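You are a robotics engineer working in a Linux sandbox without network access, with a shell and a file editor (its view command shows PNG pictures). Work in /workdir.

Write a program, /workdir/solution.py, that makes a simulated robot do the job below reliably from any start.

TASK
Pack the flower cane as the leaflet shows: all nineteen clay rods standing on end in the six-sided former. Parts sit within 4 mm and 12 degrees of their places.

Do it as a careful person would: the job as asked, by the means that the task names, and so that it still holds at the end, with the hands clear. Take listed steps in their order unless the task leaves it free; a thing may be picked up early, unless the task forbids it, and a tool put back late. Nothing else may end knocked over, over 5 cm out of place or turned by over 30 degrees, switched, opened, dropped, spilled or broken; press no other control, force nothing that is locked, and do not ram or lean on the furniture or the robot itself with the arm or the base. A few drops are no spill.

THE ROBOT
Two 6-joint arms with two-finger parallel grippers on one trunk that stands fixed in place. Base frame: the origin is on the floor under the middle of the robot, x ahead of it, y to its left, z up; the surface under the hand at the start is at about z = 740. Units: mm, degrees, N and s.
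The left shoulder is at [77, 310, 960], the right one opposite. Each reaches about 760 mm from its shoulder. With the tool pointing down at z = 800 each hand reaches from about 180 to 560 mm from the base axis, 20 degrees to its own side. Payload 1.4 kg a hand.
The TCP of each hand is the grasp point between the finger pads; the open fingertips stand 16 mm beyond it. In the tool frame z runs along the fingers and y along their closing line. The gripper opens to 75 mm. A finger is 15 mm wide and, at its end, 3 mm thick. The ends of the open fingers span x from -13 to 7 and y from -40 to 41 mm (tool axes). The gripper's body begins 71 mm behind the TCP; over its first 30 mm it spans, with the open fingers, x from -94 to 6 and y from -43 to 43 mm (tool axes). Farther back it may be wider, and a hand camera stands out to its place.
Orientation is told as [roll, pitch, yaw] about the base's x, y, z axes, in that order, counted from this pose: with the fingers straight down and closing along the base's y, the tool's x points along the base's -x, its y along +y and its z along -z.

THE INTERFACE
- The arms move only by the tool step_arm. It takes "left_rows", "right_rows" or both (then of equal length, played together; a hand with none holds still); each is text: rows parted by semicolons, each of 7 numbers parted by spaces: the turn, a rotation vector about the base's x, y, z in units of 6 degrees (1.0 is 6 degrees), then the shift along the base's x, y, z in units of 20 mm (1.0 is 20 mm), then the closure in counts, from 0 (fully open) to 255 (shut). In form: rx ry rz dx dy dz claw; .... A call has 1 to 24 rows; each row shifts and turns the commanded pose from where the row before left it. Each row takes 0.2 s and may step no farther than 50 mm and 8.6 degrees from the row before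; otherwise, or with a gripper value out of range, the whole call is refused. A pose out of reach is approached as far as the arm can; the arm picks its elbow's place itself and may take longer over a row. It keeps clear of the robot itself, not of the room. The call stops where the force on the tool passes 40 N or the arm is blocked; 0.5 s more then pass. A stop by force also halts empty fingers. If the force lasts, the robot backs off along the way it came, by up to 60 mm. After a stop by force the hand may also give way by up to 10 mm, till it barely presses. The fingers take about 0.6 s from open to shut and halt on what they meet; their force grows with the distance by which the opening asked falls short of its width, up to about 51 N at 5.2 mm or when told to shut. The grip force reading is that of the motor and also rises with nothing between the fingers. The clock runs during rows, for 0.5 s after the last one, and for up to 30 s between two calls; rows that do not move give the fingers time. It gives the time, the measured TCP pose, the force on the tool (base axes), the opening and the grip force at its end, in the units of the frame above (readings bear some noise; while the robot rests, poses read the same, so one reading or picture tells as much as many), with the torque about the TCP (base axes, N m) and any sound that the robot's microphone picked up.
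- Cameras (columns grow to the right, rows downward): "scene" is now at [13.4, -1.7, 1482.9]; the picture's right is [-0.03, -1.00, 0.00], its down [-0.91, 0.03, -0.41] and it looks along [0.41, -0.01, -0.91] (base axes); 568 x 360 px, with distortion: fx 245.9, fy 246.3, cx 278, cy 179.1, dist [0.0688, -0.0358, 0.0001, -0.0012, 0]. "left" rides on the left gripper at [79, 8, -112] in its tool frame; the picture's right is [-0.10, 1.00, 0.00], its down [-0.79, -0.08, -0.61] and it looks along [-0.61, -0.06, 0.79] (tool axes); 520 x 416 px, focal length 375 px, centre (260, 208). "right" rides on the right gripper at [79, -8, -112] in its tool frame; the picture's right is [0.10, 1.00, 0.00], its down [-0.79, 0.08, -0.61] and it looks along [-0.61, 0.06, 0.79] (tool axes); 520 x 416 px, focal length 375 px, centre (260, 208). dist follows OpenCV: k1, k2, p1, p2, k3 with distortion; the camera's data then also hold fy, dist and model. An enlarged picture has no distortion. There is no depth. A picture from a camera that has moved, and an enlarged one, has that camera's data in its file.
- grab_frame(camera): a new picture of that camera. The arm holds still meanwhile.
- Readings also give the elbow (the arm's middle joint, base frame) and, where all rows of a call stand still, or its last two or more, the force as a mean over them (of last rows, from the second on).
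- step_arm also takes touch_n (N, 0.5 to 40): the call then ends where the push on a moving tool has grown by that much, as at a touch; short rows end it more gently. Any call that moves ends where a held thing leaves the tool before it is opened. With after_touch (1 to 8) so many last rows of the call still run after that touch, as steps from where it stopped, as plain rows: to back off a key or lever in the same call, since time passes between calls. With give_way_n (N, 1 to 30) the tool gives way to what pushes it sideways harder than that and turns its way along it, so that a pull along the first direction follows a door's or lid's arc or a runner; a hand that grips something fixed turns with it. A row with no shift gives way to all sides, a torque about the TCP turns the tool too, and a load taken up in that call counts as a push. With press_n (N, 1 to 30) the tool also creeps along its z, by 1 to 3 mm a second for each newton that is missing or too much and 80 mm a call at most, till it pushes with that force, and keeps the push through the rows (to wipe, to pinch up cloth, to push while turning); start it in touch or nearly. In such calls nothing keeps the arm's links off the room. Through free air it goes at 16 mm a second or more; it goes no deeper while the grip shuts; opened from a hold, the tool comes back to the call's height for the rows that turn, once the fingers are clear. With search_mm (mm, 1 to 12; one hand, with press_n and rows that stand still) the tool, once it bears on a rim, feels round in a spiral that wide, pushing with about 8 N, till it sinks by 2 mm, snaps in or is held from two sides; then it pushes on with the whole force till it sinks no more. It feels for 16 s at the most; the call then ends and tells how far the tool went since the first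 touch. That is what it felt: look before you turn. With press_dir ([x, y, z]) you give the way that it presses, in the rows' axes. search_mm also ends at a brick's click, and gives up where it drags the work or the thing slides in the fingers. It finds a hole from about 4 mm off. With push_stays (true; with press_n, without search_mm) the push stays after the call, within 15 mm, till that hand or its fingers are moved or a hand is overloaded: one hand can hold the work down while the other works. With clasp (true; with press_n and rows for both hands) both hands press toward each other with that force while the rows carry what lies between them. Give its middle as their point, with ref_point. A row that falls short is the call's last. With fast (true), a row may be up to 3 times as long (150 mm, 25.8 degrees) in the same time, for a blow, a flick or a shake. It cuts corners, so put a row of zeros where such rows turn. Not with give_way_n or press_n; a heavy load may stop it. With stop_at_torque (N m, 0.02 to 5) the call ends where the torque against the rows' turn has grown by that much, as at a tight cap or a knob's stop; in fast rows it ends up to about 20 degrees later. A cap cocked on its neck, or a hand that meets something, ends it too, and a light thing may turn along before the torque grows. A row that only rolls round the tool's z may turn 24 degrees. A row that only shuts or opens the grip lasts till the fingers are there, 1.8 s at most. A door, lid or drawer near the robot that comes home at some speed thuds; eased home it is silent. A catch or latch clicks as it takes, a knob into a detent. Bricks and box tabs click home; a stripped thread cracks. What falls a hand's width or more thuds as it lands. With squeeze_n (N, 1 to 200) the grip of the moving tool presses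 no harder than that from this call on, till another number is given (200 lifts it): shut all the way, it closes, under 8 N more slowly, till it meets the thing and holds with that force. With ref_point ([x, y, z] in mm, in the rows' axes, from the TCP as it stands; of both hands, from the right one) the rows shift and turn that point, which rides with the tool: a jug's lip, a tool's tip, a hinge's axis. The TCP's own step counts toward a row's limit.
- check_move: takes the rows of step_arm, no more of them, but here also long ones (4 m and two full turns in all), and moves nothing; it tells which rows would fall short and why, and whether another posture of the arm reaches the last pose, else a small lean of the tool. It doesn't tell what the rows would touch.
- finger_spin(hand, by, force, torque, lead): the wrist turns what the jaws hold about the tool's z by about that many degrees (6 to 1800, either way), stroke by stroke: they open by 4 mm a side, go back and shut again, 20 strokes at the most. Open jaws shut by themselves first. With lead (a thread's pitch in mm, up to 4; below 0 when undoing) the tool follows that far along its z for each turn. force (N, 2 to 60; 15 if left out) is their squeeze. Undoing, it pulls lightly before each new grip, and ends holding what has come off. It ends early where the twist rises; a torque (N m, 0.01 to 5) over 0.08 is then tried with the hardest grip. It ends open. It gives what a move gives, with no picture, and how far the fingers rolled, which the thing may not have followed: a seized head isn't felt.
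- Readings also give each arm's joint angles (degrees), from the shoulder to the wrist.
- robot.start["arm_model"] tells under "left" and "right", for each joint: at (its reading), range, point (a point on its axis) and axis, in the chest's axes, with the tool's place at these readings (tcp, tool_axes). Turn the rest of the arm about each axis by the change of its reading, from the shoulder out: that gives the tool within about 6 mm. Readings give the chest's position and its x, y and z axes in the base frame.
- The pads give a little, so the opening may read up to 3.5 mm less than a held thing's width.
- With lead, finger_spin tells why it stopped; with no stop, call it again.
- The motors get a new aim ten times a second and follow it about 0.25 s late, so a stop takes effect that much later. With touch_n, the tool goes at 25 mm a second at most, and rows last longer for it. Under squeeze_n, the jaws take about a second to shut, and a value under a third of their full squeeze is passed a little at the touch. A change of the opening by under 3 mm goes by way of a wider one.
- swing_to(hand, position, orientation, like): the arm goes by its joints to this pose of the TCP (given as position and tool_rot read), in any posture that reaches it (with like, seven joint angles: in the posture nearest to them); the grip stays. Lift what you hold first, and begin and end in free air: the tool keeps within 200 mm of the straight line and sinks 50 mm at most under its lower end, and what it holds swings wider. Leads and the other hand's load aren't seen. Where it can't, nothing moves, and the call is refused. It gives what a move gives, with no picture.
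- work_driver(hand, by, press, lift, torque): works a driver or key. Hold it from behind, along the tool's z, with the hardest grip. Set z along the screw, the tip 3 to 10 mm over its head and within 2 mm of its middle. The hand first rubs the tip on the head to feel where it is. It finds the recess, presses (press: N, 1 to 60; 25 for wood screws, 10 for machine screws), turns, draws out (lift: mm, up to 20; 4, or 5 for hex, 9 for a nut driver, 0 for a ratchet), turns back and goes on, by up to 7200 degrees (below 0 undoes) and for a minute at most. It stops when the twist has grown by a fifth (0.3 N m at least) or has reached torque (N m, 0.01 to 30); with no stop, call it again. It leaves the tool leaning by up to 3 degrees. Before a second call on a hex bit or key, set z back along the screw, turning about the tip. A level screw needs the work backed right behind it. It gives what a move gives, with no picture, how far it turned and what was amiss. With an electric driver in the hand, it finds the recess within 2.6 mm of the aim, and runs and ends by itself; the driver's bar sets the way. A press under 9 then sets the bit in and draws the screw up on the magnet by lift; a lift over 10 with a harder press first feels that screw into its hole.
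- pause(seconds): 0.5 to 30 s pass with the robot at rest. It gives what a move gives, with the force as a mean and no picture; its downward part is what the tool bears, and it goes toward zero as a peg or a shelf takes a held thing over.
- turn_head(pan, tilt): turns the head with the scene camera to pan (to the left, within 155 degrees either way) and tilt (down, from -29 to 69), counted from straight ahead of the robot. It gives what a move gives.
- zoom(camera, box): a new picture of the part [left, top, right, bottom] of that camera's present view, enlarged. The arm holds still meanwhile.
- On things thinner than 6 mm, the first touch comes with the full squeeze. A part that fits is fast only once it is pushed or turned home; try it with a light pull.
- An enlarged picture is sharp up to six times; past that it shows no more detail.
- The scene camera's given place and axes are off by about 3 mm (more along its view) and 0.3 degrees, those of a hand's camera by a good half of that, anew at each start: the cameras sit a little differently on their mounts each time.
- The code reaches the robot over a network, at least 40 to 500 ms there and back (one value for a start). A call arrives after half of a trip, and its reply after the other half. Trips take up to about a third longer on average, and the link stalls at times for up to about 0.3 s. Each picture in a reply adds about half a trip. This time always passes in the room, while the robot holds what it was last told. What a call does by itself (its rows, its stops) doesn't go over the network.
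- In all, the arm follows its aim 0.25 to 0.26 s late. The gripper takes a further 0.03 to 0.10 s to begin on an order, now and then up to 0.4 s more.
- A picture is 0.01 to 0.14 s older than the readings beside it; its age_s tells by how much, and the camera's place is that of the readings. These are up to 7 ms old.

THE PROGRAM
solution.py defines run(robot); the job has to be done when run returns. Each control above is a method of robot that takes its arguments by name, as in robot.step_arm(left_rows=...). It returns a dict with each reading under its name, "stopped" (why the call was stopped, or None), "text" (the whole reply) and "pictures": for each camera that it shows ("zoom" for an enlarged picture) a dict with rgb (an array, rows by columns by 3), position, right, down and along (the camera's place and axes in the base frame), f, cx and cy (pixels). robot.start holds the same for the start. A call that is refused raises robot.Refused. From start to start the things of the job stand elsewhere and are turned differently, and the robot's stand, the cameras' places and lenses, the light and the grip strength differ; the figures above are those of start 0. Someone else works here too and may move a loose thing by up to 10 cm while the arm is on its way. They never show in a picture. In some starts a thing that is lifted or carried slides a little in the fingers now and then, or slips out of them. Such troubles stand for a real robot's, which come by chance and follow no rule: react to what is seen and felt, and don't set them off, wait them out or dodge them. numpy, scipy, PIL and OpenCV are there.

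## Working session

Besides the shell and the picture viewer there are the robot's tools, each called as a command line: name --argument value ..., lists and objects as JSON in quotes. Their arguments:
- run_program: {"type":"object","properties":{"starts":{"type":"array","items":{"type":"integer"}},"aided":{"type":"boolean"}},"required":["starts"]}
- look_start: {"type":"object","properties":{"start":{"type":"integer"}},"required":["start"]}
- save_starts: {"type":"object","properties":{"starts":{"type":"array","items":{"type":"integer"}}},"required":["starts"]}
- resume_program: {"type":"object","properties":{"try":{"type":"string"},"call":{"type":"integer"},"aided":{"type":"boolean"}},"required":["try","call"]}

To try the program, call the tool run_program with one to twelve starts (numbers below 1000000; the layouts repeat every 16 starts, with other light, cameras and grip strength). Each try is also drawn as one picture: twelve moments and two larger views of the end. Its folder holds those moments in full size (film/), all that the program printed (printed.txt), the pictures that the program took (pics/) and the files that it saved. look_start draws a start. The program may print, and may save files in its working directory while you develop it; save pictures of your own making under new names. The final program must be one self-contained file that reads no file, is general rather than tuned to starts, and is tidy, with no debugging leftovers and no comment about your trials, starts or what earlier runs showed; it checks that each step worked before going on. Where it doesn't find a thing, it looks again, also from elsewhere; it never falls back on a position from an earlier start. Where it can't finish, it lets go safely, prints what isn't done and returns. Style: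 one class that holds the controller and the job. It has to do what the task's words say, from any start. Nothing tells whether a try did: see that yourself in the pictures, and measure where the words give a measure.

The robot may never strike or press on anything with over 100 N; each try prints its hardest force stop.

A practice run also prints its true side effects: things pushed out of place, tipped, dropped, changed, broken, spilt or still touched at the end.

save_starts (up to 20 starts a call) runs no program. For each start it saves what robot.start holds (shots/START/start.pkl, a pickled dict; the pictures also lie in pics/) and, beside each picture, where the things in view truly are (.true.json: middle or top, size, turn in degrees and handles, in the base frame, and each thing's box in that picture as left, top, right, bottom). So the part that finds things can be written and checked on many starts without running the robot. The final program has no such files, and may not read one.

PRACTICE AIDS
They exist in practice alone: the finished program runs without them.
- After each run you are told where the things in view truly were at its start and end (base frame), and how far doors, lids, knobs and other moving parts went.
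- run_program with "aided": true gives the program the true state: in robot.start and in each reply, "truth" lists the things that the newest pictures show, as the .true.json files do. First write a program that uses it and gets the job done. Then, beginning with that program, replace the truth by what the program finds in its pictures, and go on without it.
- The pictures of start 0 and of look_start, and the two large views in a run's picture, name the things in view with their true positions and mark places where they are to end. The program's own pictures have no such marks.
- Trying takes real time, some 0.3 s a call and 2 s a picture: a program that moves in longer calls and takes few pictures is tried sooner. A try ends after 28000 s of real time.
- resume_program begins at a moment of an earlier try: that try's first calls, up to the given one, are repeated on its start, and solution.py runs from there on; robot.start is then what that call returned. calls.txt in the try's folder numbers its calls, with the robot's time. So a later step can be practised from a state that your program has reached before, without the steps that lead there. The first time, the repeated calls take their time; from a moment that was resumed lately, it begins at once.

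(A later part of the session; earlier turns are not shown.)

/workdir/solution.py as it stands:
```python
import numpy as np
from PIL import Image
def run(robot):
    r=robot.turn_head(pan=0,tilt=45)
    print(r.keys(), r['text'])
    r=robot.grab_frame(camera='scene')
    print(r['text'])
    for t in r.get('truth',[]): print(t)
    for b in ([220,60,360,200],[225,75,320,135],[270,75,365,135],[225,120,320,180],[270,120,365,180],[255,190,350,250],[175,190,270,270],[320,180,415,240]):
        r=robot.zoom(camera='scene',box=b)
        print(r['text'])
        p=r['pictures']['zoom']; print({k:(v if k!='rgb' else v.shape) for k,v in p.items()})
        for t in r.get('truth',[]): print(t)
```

View /workdir/runs/003_start0/film.png

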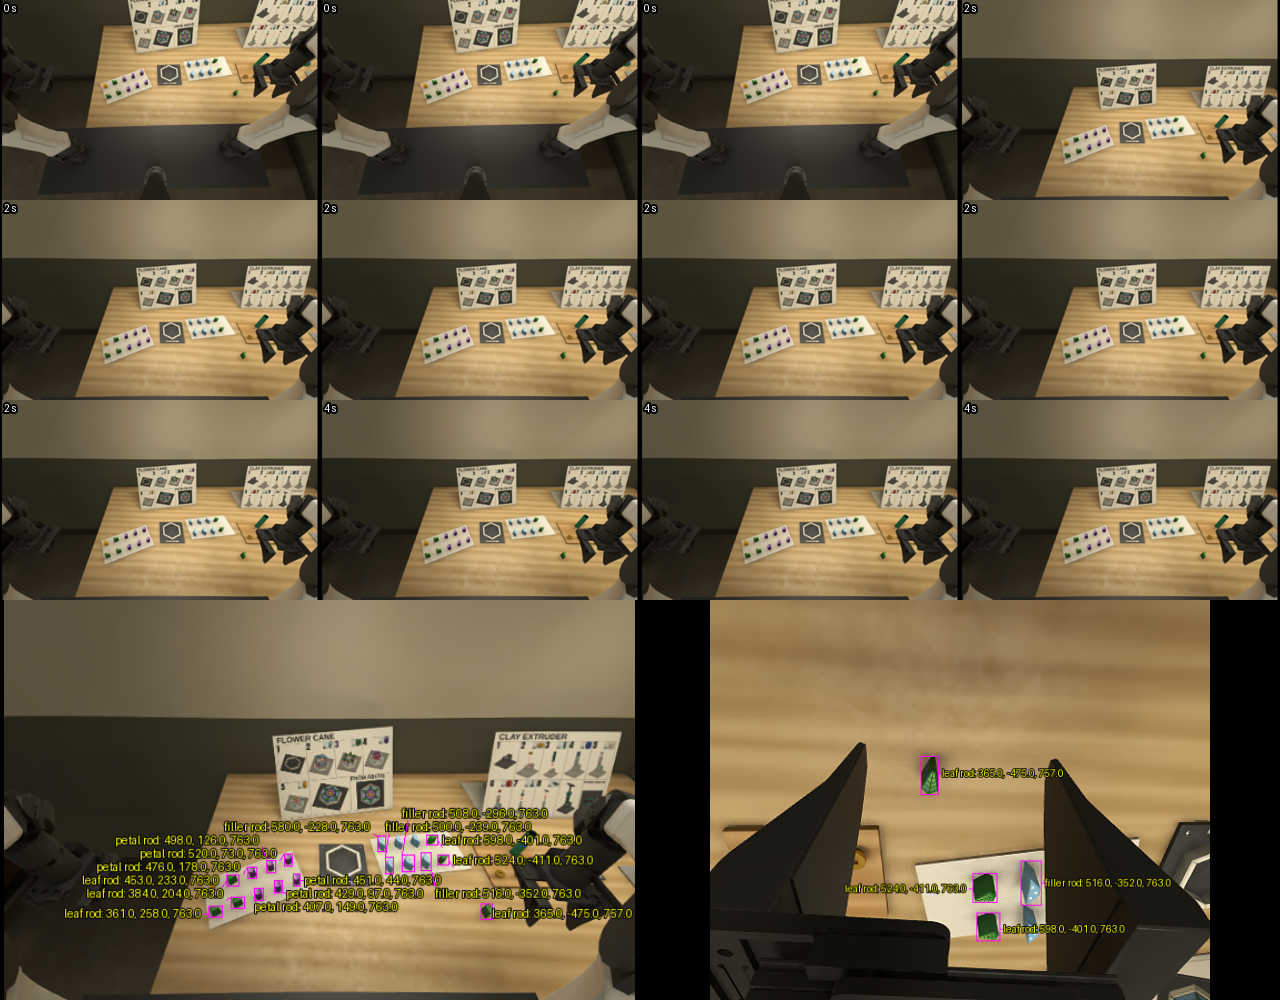

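```bash
cd /workdir; cat > tmp/mo.py <<'E'
import sys
from PIL import Image
def mont(files,out,cols=2,scale=1.0):
    ims=[Image.open(f).convert('RGB') for f in files]
    w=max(i.width for i in ims);h=max(i.height for i in ims)
    rows=(len(ims)+cols-1)//cols
    M=Image.new('RGB',(w*cols,h*rows))
    for k,i in enumerate(ims): M.paste(i,((k%cols)*w,(k//cols)*h))
    if scale!=1: M=M.resize((int(M.width*scale),int(M.height*scale)),Image.LANCZOS)
    M.save(out)
if __name__=='__main__':
    mont(sys.argv[4:],sys.argv[1],int(sys.argv[2]),float(sys.argv[3]))
E
python3 tmp/mo.py tmp/a.png 2 1 runs/003_start0/pics/0{03,04,05,06,07,08,09,10}_zoom.png
```

```text
(no output)
```

View /workdir/tmp/a.png

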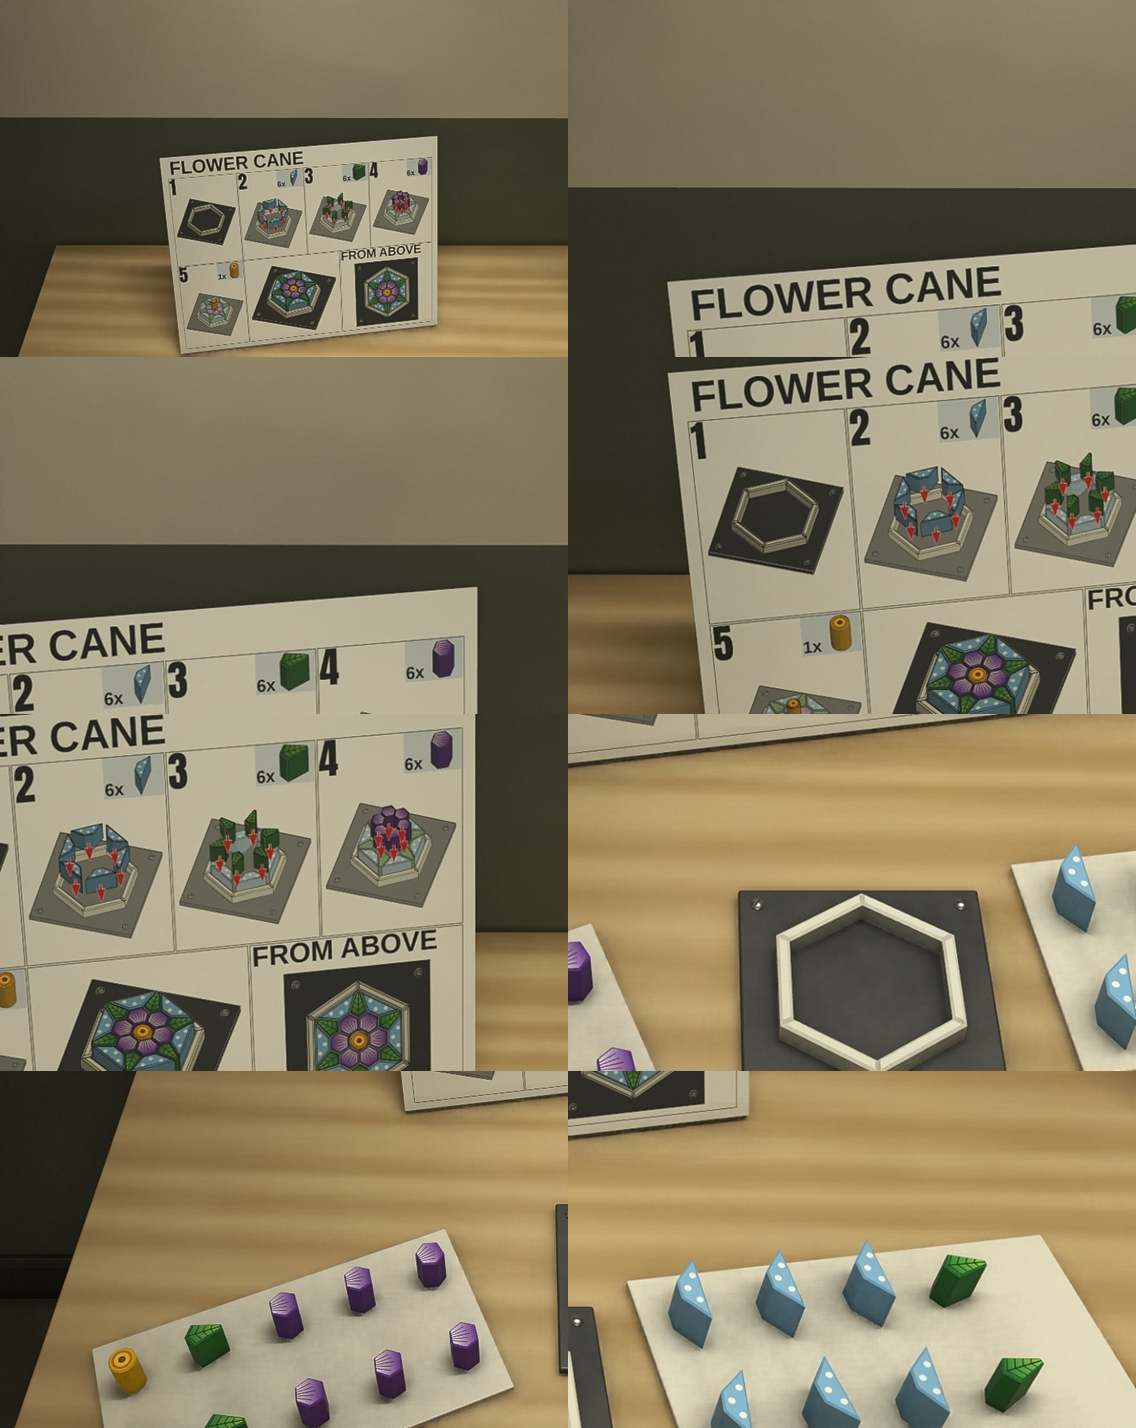

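```bash
cd /workdir; cat > tmp/geo.py <<'E'
import pickle,numpy as np,json,cv2
from scipy.spatial.transform import Rotation as Ro
def back(p,uv,z):
    K=np.array([[p['f'],0,p['cx']],[0,p.get('fy',p['f']),p['cy']],[0,0,1]])
    n=cv2.undistortPoints(np.array(uv,float).reshape(-1,1,2),K,np.array(p.get('dist',np.zeros(5)),float)).reshape(-1,2)
    d=n[:,:1]*p['right']+n[:,1:]*p['down']+p['along']
    return p['position']+d*((z-p['position'][2])/d[:,2])[:,None]
F={0:(302,132),1:(240,160),2:(272,163),3:(273,180),4:(250,170),5:(260,159),6:(257,153),7:(288,162),8:(276,169),9:(295,215),10:(290,143),11:(295,148),12:(293,160),13:(298,170),14:(273,169),15:(263,226)}
if __name__=='__main__':
  for s in range(16):
    d=pickle.load(open(f'shots/{s}/start.pkl','rb'))
    P=back(d['pictures']['scene'],[F[s]],760)[0]
    t=json.load(open(f'shots/{s}/pics/000_scene.true.json'))['things']
    c=np.array([x['centre'][:2] for x in t])
    dl=np.hypot(*(c-[60,300]).T);dr=np.hypot(*(c-[60,-300]).T)
    print(s,P.round(),'L',round(np.hypot(P[0]-60,P[1]-300)),'R',round(np.hypot(P[0]-60,P[1]+300)),'rods best reach',np.minimum(dl,dr).max().round(),np.minimum(dl,dr).min().round())
  m=d['arm_model']['right']
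  pts=np.array(m['point']);print(np.linalg.norm(np.diff(pts,axis=0),axis=1)); print(m)
E
python3 tmp/geo.py
```

```text
0 [ 513. -100.  760.] L 604 R 495 rods best reach 547.0 304.0
1 [456. -44. 760.] L 525 R 471 rods best reach 556.0 319.0
2 [457. -98. 760.] L 562 R 445 rods best reach 454.0 195.0
3 [559. -44. 760.] L 606 R 561 rods best reach 577.0 333.0
4 [506.   3. 760.] L 536 R 539 rods best reach 444.0 256.0
5 [ 461. -142.  760.] L 597 R 431 rods best reach 434.0 299.0
6 [ 452. -149.  760.] L 596 R 420 rods best reach 506.0 302.0
7 [463.   0. 760.] L 503 R 503 rods best reach 456.0 275.0
8 [506.  50. 760.] L 511 R 567 rods best reach 564.0 302.0
9 [ 459. -148.  760.] L 600 R 427 rods best reach 581.0 354.0
10 [463. -41. 760.] L 528 R 479 rods best reach 543.0 357.0
11 [ 463. -155.  760.] L 608 R 428 rods best reach 466.0 291.0
12 [ 464. -112.  760.] L 577 R 446 rods best reach 490.0 290.0
13 [512. -96. 760.] L 601 R 496 rods best reach 566.0 355.0
14 [460.  52. 760.] L 470 R 533 rods best reach 504.0 266.0
15 [462. -53. 760.] L 534 R 472 rods best reach 488.0 301.0
[ 45.51065809   0.         264.04461744 252.29875148  83.88861663
  52.94421593]
{'at': [28.7, 11.65, 0.0, 85.94, 82.35, 89.37, 28.19], 'range': [[-148.0, 173.0], [-88.0, 118.0], [0.0, 0.0], [2.0, 175.0], [-88.0, 88.0], [2.0, 178.0], [-118.0, 118.0]], 'point': [[60.0, -300.0, -40.9], [77.5, -290.4, 0.0], [77.5, -290.4, 0.0], [124.3, -264.8, 258.6], [344.3, -144.3, 285.7], [379.0, -125.4, 211.7], [344.2, -144.0, 176.4]], 'axis': [[0.0, 0.0, 1.0], [-0.4802, 0.8772, 0.0], [0.0, 0.0, 0.0], [-0.4802, 0.8772, 0.0], [-0.4802, 0.8772, 0.0], [-0.8772, -0.4802, -0.001], [-0.0044, 0.0102, -0.9999]], 'slides': [False, False, False, False, False, False, False], 'tcp': [299.6, -143.0, 45.6], 'tool_axes': [[-1.0, -0.0089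, 0.0043], [-0.0089, 0.9999, 0.0102], [-0.0044, 0.0102, -0.9999]]}
```

```bash
cd /workdir; mkdir -p dev; cat > dev/xlib.py <<'E'
import numpy as np, pickle, math
from scipy.spatial.transform import Rotation as Ro
R0=np.diag([-1.,1,-1])
def rot(rpy): return Ro.from_euler('xyz',rpy,degrees=True).as_matrix()@R0
def tool(yaw,tilt): return Ro.from_euler('yz',[-tilt,yaw],degrees=True).as_matrix()@R0
class X:
    def __init__(s,robot):
        s.robot=robot; s.last=robot.start; s.log=[]
        s.cmd={h:s.pose(h) for h in('left','right')}; s.claw={'left':0,'right':0}
    def pose(s,h): return np.array(s.last[h+'_position']),rot(s.last[h+'_tool_rot'])
    def call(s,name,**k):
        r=getattr(s.robot,name)(**k)
        if 'left_position' in r: s.last=r
        s.log.append((name,k,{a:b for a,b in r.items()},dict(s.cmd)))
        return r
    def move(s,h,p,R=None,claw=None,step=40,ang=8,hold=0,**k):
        p0,Ra=s.cmd[h]; p=np.array(p,float)
        if R is None: R=Ra
        if claw is not None: s.claw[h]=claw
        rv=np.degrees(Ro.from_matrix(R@Ra.T).as_rotvec()); d=p-p0
        n=max(1,math.ceil(np.linalg.norm(d)/step),math.ceil(np.linalg.norm(rv)/ang))
        rows=[' '.join('%.5f'%v for v in [*(rv/n/6),*(d/n/20)])+' %d'%s.claw[h]]*n+['0 0 0 0 0 0 %d'%s.claw[h]]*hold
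        s.cmd[h]=(p,R)
        for i in range(0,len(rows),24):
            r=s.call('step_arm',**{h+'_rows':';'.join(rows[i:i+24])},**k)
        q,Q=s.pose(h)
        print(h,'t',r['time'],'cmd',p.round(1),'err',(q-p).round(1),np.degrees(Ro.from_matrix(Q@R.T).as_rotvec()).round(1),'F',r[h+'_force'],'gap',r[h+'_finger_gap'],r[h+'_grasp_force'],'q',r[h+'_joint angles'],r['stopped'],list(r.get('pictures',{})))
        return r
    def grab(s,c): return s.call('grab_frame',camera=c)['pictures'][c]
    def zoom(s,c,b): return s.call('zoom',camera=c,box=[int(v) for v in b])['pictures']['zoom']
    def save(s): pickle.dump((s.robot.start,s.log),open('log.pkl','wb'))
def proj(p,P):
    d=np.array(P,float)-p['position']; z=d@p['along']
    return np.stack([p['cx']+p['f']*(d@p['right'])/z,p['cy']+p.get('fy',p['f'])*(d@p['down'])/z],-1)
E
cat > dev/e1.py <<'E'
def run(robot):
    x=X(robot)
    r=x.move('right',[400,-200,930],tool(20,10))
    print(r['text'])
    r=x.move('right',[440,-50,850],tool(30,0))
    x.grab('right')
    x.move('right',[440,-50,850],tool(30,0))
    x.move('right',[440,-50,850],tool(30,0),hold=5)
    x.move('right',[442,-50,850],tool(30,0))
    x.move('right',[444,-50,850],tool(30,0))
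    x.move('right',[446,-50,850],tool(30,0))
    x.move('right',[444,-50,850],tool(30,0))
    x.move('right',[442,-50,850],tool(30,0))
    x.move('right',[440,-50,850],tool(30,0))
    x.move('right',[440,-50,820],tool(30,0))
    x.grab('right')
    x.zoom('right',[130,104,390,312])
    x.move('right',[440,-50,820],tool(30,0),claw=200,hold=4)
    x.grab('right')
    x.zoom('right',[195,130,325,234])
    x.move('right',[440,-50,820],tool(30,0),claw=255,hold=4)
    x.zoom('right',[195,130,325,234])
    x.move('right',[480,-130,900],tool(0,30),claw=0)
    p=x.grab('right')
    for P in ([640,-160,800],[660,-160,830],[640,-80,800]):
        u=proj(p,P); x.zoom('right',[u[0]-65,u[1]-52,u[0]+65,u[1]+52])
    x.move('right',[430,-260,870],tool(0,-15))
    x.grab('right')
    x.zoom('right',[130,104,390,312])
    x.move('right',[300,-400,950],tool(0,0))
    x.move('left',[430,160,870],tool(0,-15))
    x.grab('left')
    x.zoom('left',[130,104,390,312])
    x.save()
E
cat dev/xlib.py dev/e1.py > solution.py; python3 -c "
import json
for t in json.load(open('shots/10/pics/000_scene.true.json'))['things']: print(t)"
```

```text
{'name': 'petal rod', 'centre': [433.0, 103.0, 763.0], 'size': [19.0, 22.0, 34.0], 'yaw': -94.0, 'tilt': 0, 'foot_top_z': [746.0, 780.0], 'box': [235, 145, 243, 157]}
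{'name': 'petal rod', 'centre': [429.0, 160.0, 763.0], 'size': [19.0, 22.0, 34.0], 'yaw': -97.0, 'tilt': 0, 'foot_top_z': [746.0, 780.0], 'box': [215, 146, 224, 158]}
{'name': 'petal rod', 'centre': [424.0, 216.0, 763.0], 'size': [19.0, 22.0, 34.0], 'yaw': -96.0, 'tilt': 0, 'foot_top_z': [746.0, 780.0], 'box': [194, 148, 205, 160]}
{'name': 'petal rod', 'centre': [508.0, 109.0, 763.0], 'size': [19.0, 22.0, 34.0], 'yaw': -76.0, 'tilt': 0, 'foot_top_z': [746.0, 780.0], 'box': [234, 124, 242, 136]}
{'name': 'petal rod', 'centre': [504.0, 165.0, 763.0], 'size': [19.0, 22.0, 34.0], 'yaw': -93.0, 'tilt': 0, 'foot_top_z': [746.0, 780.0], 'box': [214, 125, 223, 136]}
{'name': 'petal rod', 'centre': [499.0, 222.0, 763.0], 'size': [19.0, 22.0, 34.0], 'yaw': -89.0, 'tilt': 0, 'foot_top_z': [746.0, 780.0], 'box': [195, 126, 205, 138]}
{'name': 'leaf rod', 'centre': [420.0, 275.0, 763.0], 'size': [27.0, 18.0, 34.0], 'yaw': -97.0, 'tilt': 0, 'foot_top_z': [746.0, 780.0], 'box': [172, 150, 185, 161]}
{'name': 'leaf rod', 'centre': [495.0, 281.0, 763.0], 'size': [27.0, 18.0, 34.0], 'yaw': -88.0, 'tilt': 0, 'foot_top_z': [746.0, 780.0], 'box': [174, 128, 186, 139]}
{'name': 'leaf rod', 'centre': [415.0, 334.0, 763.0], 'size': [27.0, 18.0, 34.0], 'yaw': -97.0, 'tilt': 0, 'foot_top_z': [746.0, 780.0], 'box': [151, 152, 165, 162]}
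{'name': 'leaf rod', 'centre': [502.0, -366.0, 763.0], 'size': [27.0, 18.0, 34.0], 'yaw': -84.0, 'tilt': 0, 'foot_top_z': [746.0, 780.0], 'box': [388, 124, 401, 135]}
{'name': 'leaf rod', 'centre': [577.0, -371.0, 763.0], 'size': [27.0, 18.0, 34.0], 'yaw': -95.0, 'tilt': 0, 'foot_top_z': [746.0, 780.0], 'box': [385, 104, 398, 115]}
{'name': 'leaf rod', 'centre': [498.0, -425.0, 763.0], 'size': [27.0, 18.0, 34.0], 'yaw': -107.0, 'tilt': 0, 'foot_top_z': [746.0, 780.0], 'box': [407, 125, 422, 135]}
{'name': 'filler rod', 'centre': [514.0, -194.0, 763.0], 'size': [14.0, 45.0, 34.0], 'yaw': -106.0, 'tilt': 0, 'foot_top_z': [746.0, 780.0], 'box': [333, 119, 341, 137]}
{'name': 'filler rod', 'centre': [510.0, -250.0, 763.0], 'size': [14.0, 45.0, 34.0], 'yaw': -89.0, 'tilt': 0, 'foot_top_z': [746.0, 780.0], 'box': [352, 119, 361, 136]}
{'name': 'filler rod', 'centre': [522.0, -306.0, 763.0], 'size': [14.0, 45.0, 34.0], 'yaw': 71.0, 'tilt': 0, 'foot_top_z': [746.0, 780.0], 'box': [368, 115, 378, 133]}
{'name': 'filler rod', 'centre': [594.0, -199.0, 763.0], 'size': [14.0, 45.0, 34.0], 'yaw': -97.0, 'tilt': 0, 'foot_top_z': [746.0, 780.0], 'box': [333, 98, 340, 115]}
```

run_program --starts '[10]' --aided true

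```text
start 10: the program ran to its end; ended at 31 s after 31 calls; force stops 0; side effects: none; picture: runs/004_start10/film.png
truly, at the start (base frame, mm): petal rod middle [433.0, 103.0, 763.0], turned -94.0 degrees; petal rod middle [429.0, 160.0, 763.0], turned -97.0 degrees; petal rod middle [424.0, 216.0, 763.0], turned -96.0 degrees; petal rod middle [508.0, 109.0, 763.0], turned -76.0 degrees; petal rod middle [504.0, 165.0, 763.0], turned -93.0 degrees; petal rod middle [499.0, 222.0, 763.0], turned -89.0 degrees; leaf rod middle [420.0, 275.0, 763.0], turned -97.0 degrees; leaf rod middle [495.0, 281.0, 763.0], turned -88.0 degrees; leaf rod middle [415.0, 334.0, 763.0], turned -97.0 degrees; leaf rod middle [502.0, -366.0, 763.0], turned -84.0 degrees; leaf rod middle [577.0, -371.0, 763.0], turned -95.0 degrees; leaf rod middle [498.0, -425.0, 763.0], turned -107.0 degrees; filler rod middle [514.0, -194.0, 763.0], turned -106.0 degrees; filler rod middle [510.0, -250.0, 763.0], turned -89.0 degrees; filler rod middle [522.0, -306.0, 763.0], turned 71.0 degrees; filler rod middle [594.0, -199.0, 763.0], turned -97.0 degrees
truly, at the end (base frame, mm): petal rod middle [433.0, 103.0, 763.0], turned -94.0 degrees; petal rod middle [429.0, 160.0, 763.0], turned -97.0 degrees; petal rod middle [424.0, 216.0, 763.0], turned -96.0 degrees; petal rod middle [508.0, 109.0, 763.0], turned -76.0 degrees; petal rod middle [504.0, 165.0, 763.0], turned -93.0 degrees; petal rod middle [499.0, 222.0, 763.0], turned -89.0 degrees; leaf rod middle [420.0, 275.0, 763.0], turned -97.0 degrees; leaf rod middle [495.0, 281.0, 763.0], turned -88.0 degrees; leaf rod middle [415.0, 334.0, 763.0], turned -97.0 degrees; leaf rod middle [502.0, -366.0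, 763.0], turned -84.0 degrees; leaf rod middle [577.0, -371.0, 763.0], turned -95.0 degrees; leaf rod middle [498.0, -425.0, 763.0], turned -107.0 degrees; filler rod middle [514.0, -194.0, 763.0], turned -106.0 degrees; filler rod middle [510.0, -250.0, 763.0], turned -89.0 degrees; filler rod middle [522.0, -306.0, 763.0], turned 71.0 degrees; filler rod middle [594.0, -199.0, 763.0], turned -97.0 degrees
d pan, tilt: [-0.5, 65.5]
right t 4.1 cmd [440. -50. 850.] err [6.3 2.7 3.2] [ 1.7 -2.   0.6] F [-2.9, -1.6, 0.0] gap 75.0 0.1 q [32.9, 57.4, 0.0, 47.9, 72.1, 89.7, 2.2] None []
right t 5.4 cmd [440. -50. 850.] err [0.1 1.  4.8] [ 0.7 -0.6  0.6] F [-3.7, -2.7, -0.8] gap 75.0 0.0 q [33.1, 57.7, 0.0, 47.2, 74.1, 89.7, 2.5] None []
right t 7.3 cmd [440. -50. 850.] err [0.2 1.  4.8] [ 0.8 -0.7  0.6] F [-3.2, -1.9, -0.9] gap 75.0 0.0 q [33.1, 57.8, 0.0, 47.1, 74.2, 89.7, 2.5] None []
right t 8.3 cmd [442. -50. 850.] err [0.1 1.5 6.6] [ 0.9 -0.9  0.5] F [-5.0, -3.5, -0.3] gap 75.0 0.0 q [33.0, 58.1, 0.0, 46.1, 74.6, 89.7, 2.5] None []
right t 9.2 cmd [444. -50. 850.] err [-0.1  2.2  7.2] [ 0.9 -0.9  0.5] F [-3.9, -3.0, -0.9] gap 75.0 0.0 q [33.0, 58.9, 0.0, 44.4, 75.4, 89.7, 2.5] None []
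right t 10.1 cmd [446. -50. 850.] err [-1.   2.7  6.3] [ 0.8 -0.7  0.5] F [-5.9, -3.0, -0.3] gap 75.0 0.1 q [32.9, 59.6, 0.0, 43.2, 76.1, 89.7, 2.5] None []
right t 11.1 cmd [444. -50. 850.] err [0.9 2.9 6.3] [ 0.8 -0.8  0.5] F [-0.9, -1.4, -0.5] gap 75.0 0.0 q [33.0, 59.5, 0.0, 43.4, 76.0, 89.7, 2.5] None []
right t 12.0 cmd [442. -50. 850.] err [2.5 3.2 6.3] [ 0.8 -0.8  0.5] F [-1.0, -0.6, 0.2] gap 75.0 0.0 q [33.0, 59.5, 0.0, 43.4, 75.9, 89.7, 2.5] None []
right t 12.9 cmd [440. -50. 850.] err [-0.3  1.   2.1] [0.2 0.2 0.6] F [1.2, 1.7, 0.9] gap 75.0 0.0 q [33.1, 59.4, 0.0, 44.9, 75.8, 89.7, 2.5] None []
right t 13.9 cmd [440. -50. 820.] err [-3.8 -1.2  9. ] [-0.1  0.8  0.6] F [0.9, 0.7, 0.0] gap 75.0 0.2 q [33.1, 59.2, 0.0, 50.5, 70.9, 89.7, 2.6] None []
right t 16.7 cmd [440. -50. 820.] err [1.  1.6 7.3] [ 0.6 -0.3  0.5] F [-0.3, -0.5, -0.4] gap 16.0 0.2 q [33.0, 59.3, 0.0, 50.5, 69.6, 89.6, 2.5] None []
right t 19.3 cmd [440. -50. 820.] err [-0.1  1.1  4.9] [ 0.5 -0.3  0.5] F [-0.2, -0.3, 0.6] gap 0.0 38.7 q [33.1, 59.3, 0.0, 51.2, 69.0, 89.7, 2.6] None []
right t 21.6 cmd [ 480. -130.  900.] err [-6.8  0.9 -8.8] [-0.9  2.7  2.2] F [1.9, 1.3, 0.3] gap 74.3 0.0 q [24.6, 26.8, 0.0, 92.9, 35.0, 100.8, 19.8] None []
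right t 25.1 cmd [ 430. -260.  870.] err [ 3.1 -1.6  3.4] [-0.7 -1.6 -0.8] F [-5.4, -0.2, -0.4] gap 74.3 0.1 q [4.9, 50.3, 0.0, 60.6, 82.5, 89.3, 5.8] None []
right t 27.7 cmd [ 300. -400.  950.] err [5.2 2.8 0.7] [-0.3  0.6 -1.9] F [0.7, -1.6, 1.9] gap 74.3 0.1 q [-18.6, 8.1, 0.0, 102.7, 69.7, 90.4, -16.7] None []
left t 30.5 cmd [430. 160. 870.] err [5.6 0.5 2.2] [-0.5 -2.7 -0.9] F [-3.7, 2.5, 0.2] gap 75.0 0.1 q [17.0, 55.6, 0.0, 50.7, 85.4, 86.1, 15.7] None []
```

```bash
cd /workdir; ls runs/004_start10 runs/004_start10/pics; head -24 runs/004_start10/printed.txt;  python3 tmp/mo.py tmp/a.png 3 1 $(ls runs/004_start10/pics/*.png | grep -v 000_)
```

```text
runs/004_start10:
calls.txt
film
film.png
log.pkl
pics
printed.txt
solution.py

runs/004_start10/pics:
000_left.json
000_left.png
000_right.json
000_right.png
000_scene.json
000_scene.png
003_right.json
003_right.png
015_right.json
015_right.png
016_zoom.json
016_zoom.png
019_right.json
019_right.png
020_zoom.json
020_zoom.png
022_zoom.json
022_zoom.png
024_right.json
024_right.png
026_zoom.json
026_zoom.png
027_zoom.json
027_zoom.png
028_zoom.json
028_zoom.png
030_right.json
030_right.png
031_zoom.json
031_zoom.png
035_left.json
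035_left.png
036_zoom.json
036_zoom.png
right t 2.4 cmd [ 400. -200.  930.] err [-8.6 -0.1  3.5] [0.1 0.8 1.1] F [-3.1, -1.5, -0.8] gap 75.0 0.0 q [16.8, 17.8, 0.0, 93.6, 59.3, 88.9, -4.1] None []
time: 2.4
left_position: [257.3, 470.5, 958.9]
left_tool_rot: [0.4, 0.5, 0.5]
left_force: [0.5, -0.7, -0.3]
left_ft_torque: [-0.02, 0.02, 0.0]
left_finger_gap: 75.0
left_grasp_force: 0.1
left_joint angles: [-34.9, 5.5, 0.0, 103.8, 70.9, 90.6, -34.4]
left_elbow: [97.0, 326.2, 1222.8]
right_position: [391.4, -200.1, 933.5]
right_tool_rot: [0.4, -9.3, 21.0]
right_force: [-3.1, -1.5, -0.8]
right_ft_torque: [-0.02, 0.04, 0.03]
right_finger_gap: 75.0
right_grasp_force: 0.0
right_joint angles: [16.8, 17.8, 0.0, 93.6, 59.3, 88.9, -4.1]
right_elbow: [156.9, -271.0, 1210.9]
right joints allow a turn about the tool's z of: [120.0, -120.0]
chest position: [-0.0, 0.0, 960.0]
chest axes: [[1.0, 0.0001, 0.0], [-0.0001, 1.0, 0.0], [0.0, 0.0, 1.0]]
head pan, tilt: [-0.5, 65.5]
right t 4.1 cmd [440. -50. 850.] err [6.3 2.7 3.2] [ 1.7 -2.   0.6] F [-2.9, -1.6, 0.0] gap 75.0 0.1 q [32.9, 57.4, 0.0, 47.9, 72.1, 89.7, 2.2] None []
right t 5.4 cmd [440. -50. 850.] err [0.1 1.  4.8] [ 0.7 -0.6  0.6] F [-3.7, -2.7, -0.8] gap 75.0 0.0 q [33.1, 57.7, 0.0, 47.2, 74.1, 89.7, 2.5] None []
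```

View /workdir/tmp/a.png

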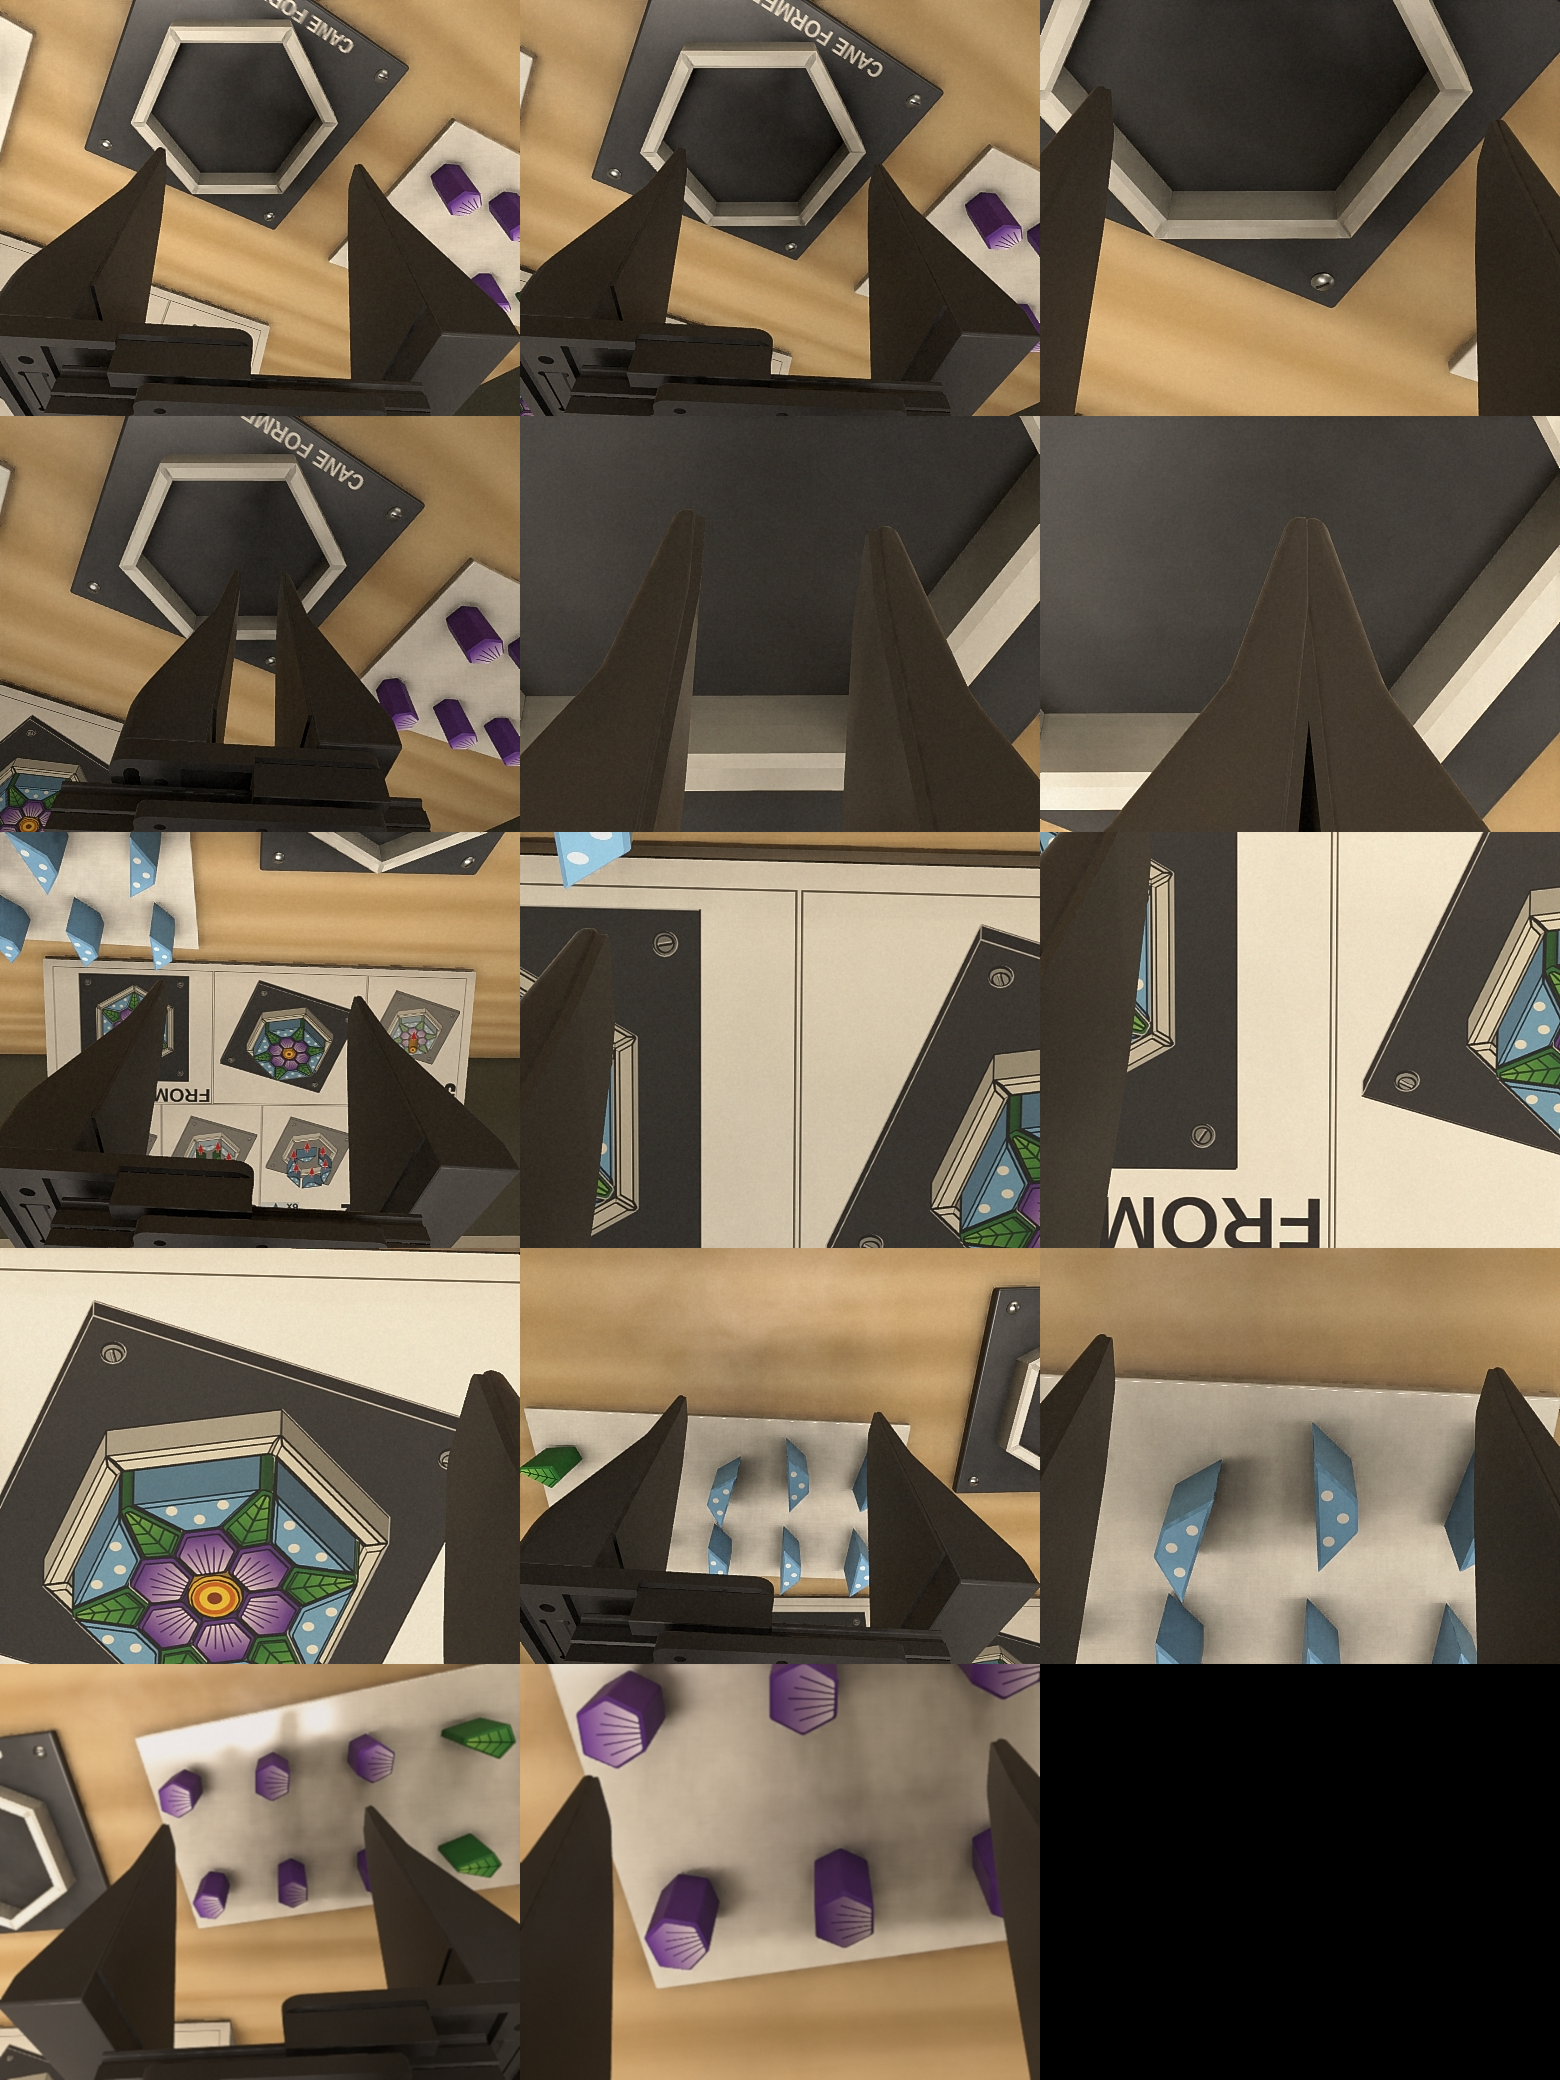

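```bash
cd /workdir; cat > dev/e2.py <<'E'
def run(robot):
    x=X(robot)
    def pause(t):
        r=x.call('pause',seconds=t); q,Q=x.pose('right'); p,R=x.cmd['right']
        print('   pause',r['time'],(q-p).round(1),np.degrees(Ro.from_matrix(Q@R.T).as_rotvec()).round(1),r['right_force'],r['right_joint angles'])
    x.call('turn_head',pan=0,tilt=55)
    p=x.grab('scene')
    for P in ([463,-41,755],[470,135,770],[460,290,770],[550,-220,770],[540,-380,770]):
        u=proj(p,P); x.zoom('scene',[u[0]-47,u[1]-30,u[0]+47,u[1]+30])
    x.move('right',[490,-215,910],tool(0,30),claw=0)
    for i in range(4): pause(0.5)
    p=x.grab('right')
    x.zoom('right',[195,130,325,234])
    x.zoom('right',[216,150,304,220])
    x.move('right',[440,-50,850],tool(30,0))
    for i in range(4): pause(0.5)
    x.move('right',[440,-50,850],tool(30,0))
    for i in range(2): pause(0.5)
    x.move('right',[440,-50,820],tool(30,0),step=5)
    for i in range(4): pause(0.5)
    x.move('right',[440,-50,820],tool(30,0))
    x.move('right',[440,-50,820],tool(30,0))
    x.move('right',[440,-50,820],tool(30,0),hold=10)
    for i in range(2): pause(2)
    for i in range(10):
        x.move('right',[440,-50,820-i-1],tool(30,0))
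    for i in range(10):
        x.move('right',[440,-50+i+1,810],tool(30,0))
    for i in range(10):
        x.move('right',[440,-40-i-1,810],tool(30,0))
    x.save()
E
cat dev/xlib.py dev/e2.py > solution.py
```

```text
(no output)
```

run_program --starts '[10]' --aided true

```text
start 10: the program ran to its end; ended at 68 s after 63 calls; force stops 0; side effects: none; picture: runs/005_start10/film.png
truly, at the start (base frame, mm): petal rod middle [433.0, 103.0, 763.0], turned -94.0 degrees; petal rod middle [429.0, 160.0, 763.0], turned -97.0 degrees; petal rod middle [424.0, 216.0, 763.0], turned -96.0 degrees; petal rod middle [508.0, 109.0, 763.0], turned -76.0 degrees; petal rod middle [504.0, 165.0, 763.0], turned -93.0 degrees; petal rod middle [499.0, 222.0, 763.0], turned -89.0 degrees; leaf rod middle [420.0, 275.0, 763.0], turned -97.0 degrees; leaf rod middle [495.0, 281.0, 763.0], turned -88.0 degrees; leaf rod middle [415.0, 334.0, 763.0], turned -97.0 degrees; leaf rod middle [502.0, -366.0, 763.0], turned -84.0 degrees; leaf rod middle [577.0, -371.0, 763.0], turned -95.0 degrees; leaf rod middle [498.0, -425.0, 763.0], turned -107.0 degrees; filler rod middle [514.0, -194.0, 763.0], turned -106.0 degrees; filler rod middle [510.0, -250.0, 763.0], turned -89.0 degrees; filler rod middle [522.0, -306.0, 763.0], turned 71.0 degrees; filler rod middle [594.0, -199.0, 763.0], turned -97.0 degrees
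truly, at the end (base frame, mm): petal rod middle [433.0, 103.0, 763.0], turned -94.0 degrees; petal rod middle [429.0, 160.0, 763.0], turned -97.0 degrees; petal rod middle [424.0, 216.0, 763.0], turned -96.0 degrees; petal rod middle [508.0, 109.0, 763.0], turned -76.0 degrees; petal rod middle [504.0, 165.0, 763.0], turned -93.0 degrees; petal rod middle [499.0, 222.0, 763.0], turned -89.0 degrees; leaf rod middle [420.0, 275.0, 763.0], turned -97.0 degrees; leaf rod middle [495.0, 281.0, 763.0], turned -88.0 degrees; leaf rod middle [415.0, 334.0, 763.0], turned -97.0 degrees; leaf rod middle [498.0, -425.0, 763.0], turned -107.0 degrees; filler rod middle [514.0, -194.0, 763.0], turned -106.0 degrees; center rod middle [490.0, 338.0, 763.0], turned -86.0 degrees; clay work tile middle [464.0, 221.0, 743.0], turned -86.0 degrees; clay work tile middle [546.0, -311.0, 743.0], turned -94.0 degrees; leaflet middle [751.0, -117.0, 873.0], turned -92.0 degrees
 52.1, 67.4, 90.5, 3.4] None []
right t 53.4 cmd [440. -45. 810.] err [ 2.1 -3.2  7.6] [ 0.  -1.  -0.1] F [-2.5, -2.8, 0.4] gap 75.0 0.0 q [33.3, 59.6, 0.0, 52.1, 67.4, 90.5, 3.4] None []
right t 54.3 cmd [440. -44. 810.] err [ 2.  -4.1  7.6] [ 0.  -1.  -0.1] F [-3.8, -2.8, 0.3] gap 75.0 0.1 q [33.3, 59.7, 0.0, 52.0, 67.4, 90.5, 3.4] None []
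right t 55.5 cmd [440. -43. 810.] err [ 1.8 -4.4  6.5] [-0.  -0.9 -0.1] F [-4.7, -2.2, -0.2] gap 75.0 0.0 q [33.3, 60.0, 0.0, 51.7, 67.5, 90.5, 3.4] None []
right t 56.4 cmd [440. -42. 810.] err [ 3.1 -3.9  6. ] [ 0.2 -1.2 -0. ] F [-4.0, -3.6, 0.8] gap 75.0 0.0 q [33.4, 60.4, 0.0, 51.1, 67.5, 90.5, 3.4] None []
right t 57.3 cmd [440. -41. 810.] err [ 3.9 -3.3  6.5] [ 0.3 -1.2 -0. ] F [-4.9, -3.1, -0.2] gap 75.0 0.1 q [33.5, 60.6, 0.0, 50.4, 67.8, 90.5, 3.5] None []
right t 58.3 cmd [440. -40. 810.] err [ 3.3 -3.4  6.2] [ 0.2 -1.2  0.2] F [-3.9, -2.5, -0.3] gap 75.0 0.0 q [33.6, 60.8, 0.0, 50.1, 68.0, 90.5, 3.5] None []
right t 59.2 cmd [440. -41. 810.] err [ 3.2 -2.3  6.2] [ 0.2 -1.2  0.2] F [-3.2, -3.4, 0.3] gap 75.0 0.0 q [33.6, 60.8, 0.0, 50.2, 68.0, 90.5, 3.5] None []
right t 60.1 cmd [440. -42. 810.] err [ 3.2 -1.4  6.2] [ 0.2 -1.2  0.2] F [-1.9, -2.3, -0.4] gap 75.0 0.0 q [33.6, 60.8, 0.0, 50.2, 68.0, 90.5, 3.5] None []
right t 61.1 cmd [440. -43. 810.] err [ 3.4 -0.6  6.1] [ 0.2 -1.2  0.1] F [-0.9, -0.6, -0.3] gap 75.0 0.1 q [33.6, 60.8, 0.0, 50.2, 67.9, 90.5, 3.4] None []
right t 62.0 cmd [440. -44. 810.] err [ 4.  -0.1  6.1] [ 0.3 -1.2  0.1] F [0.8, 0.1, 0.0] gap 75.0 0.2 q [33.5, 60.7, 0.0, 50.3, 67.9, 90.5, 3.4] None []
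right t 62.9 cmd [440. -45. 810.] err [4.  0.7 6. ] [ 0.2 -1.2  0.1] F [-0.8, -0.7, 0.0] gap 75.0 0.0 q [33.5, 60.8, 0.0, 50.3, 67.9, 90.5, 3.4] None []
right t 63.9 cmd [440. -46. 810.] err [4.3 1.2 6.1] [ 0.2 -1.2 -0. ] F [1.2, 0.9, 0.6] gap 75.0 0.2 q [33.4, 60.7, 0.0, 50.3, 67.8, 90.5, 3.4] None []
right t 64.8 cmd [440. -47. 810.] err [4.4 2.  6. ] [ 0.2 -1.2 -0. ] F [1.3, 1.7, 1.3] gap 75.0 0.1 q [33.4, 60.7, 0.0, 50.3, 67.8, 90.5, 3.4] None []
right t 65.7 cmd [440. -48. 810.] err [3.2 1.3 4.6] [ 0.1 -0.9 -0.1] F [1.4, 1.9, 0.0] gap 75.0 0.0 q [33.3, 60.7, 0.0, 50.7, 67.8, 90.5, 3.4] None []
right t 66.7 cmd [440. -49. 810.] err [0.5 0.6 2.2] [-0.4 -0.3 -0.1] F [1.4, 2.8, 0.6] gap 75.0 0.1 q [33.3, 60.7, 0.0, 51.5, 67.8, 90.5, 3.4] None []
right t 67.6 cmd [440. -50. 810.] err [0. 1. 1.] [-0.4 -0.2 -0.1] F [1.7, 2.5, 0.0] gap 75.0 0.1 q [33.3, 60.7, 0.0, 51.7, 67.6, 90.5, 3.4] None []
```

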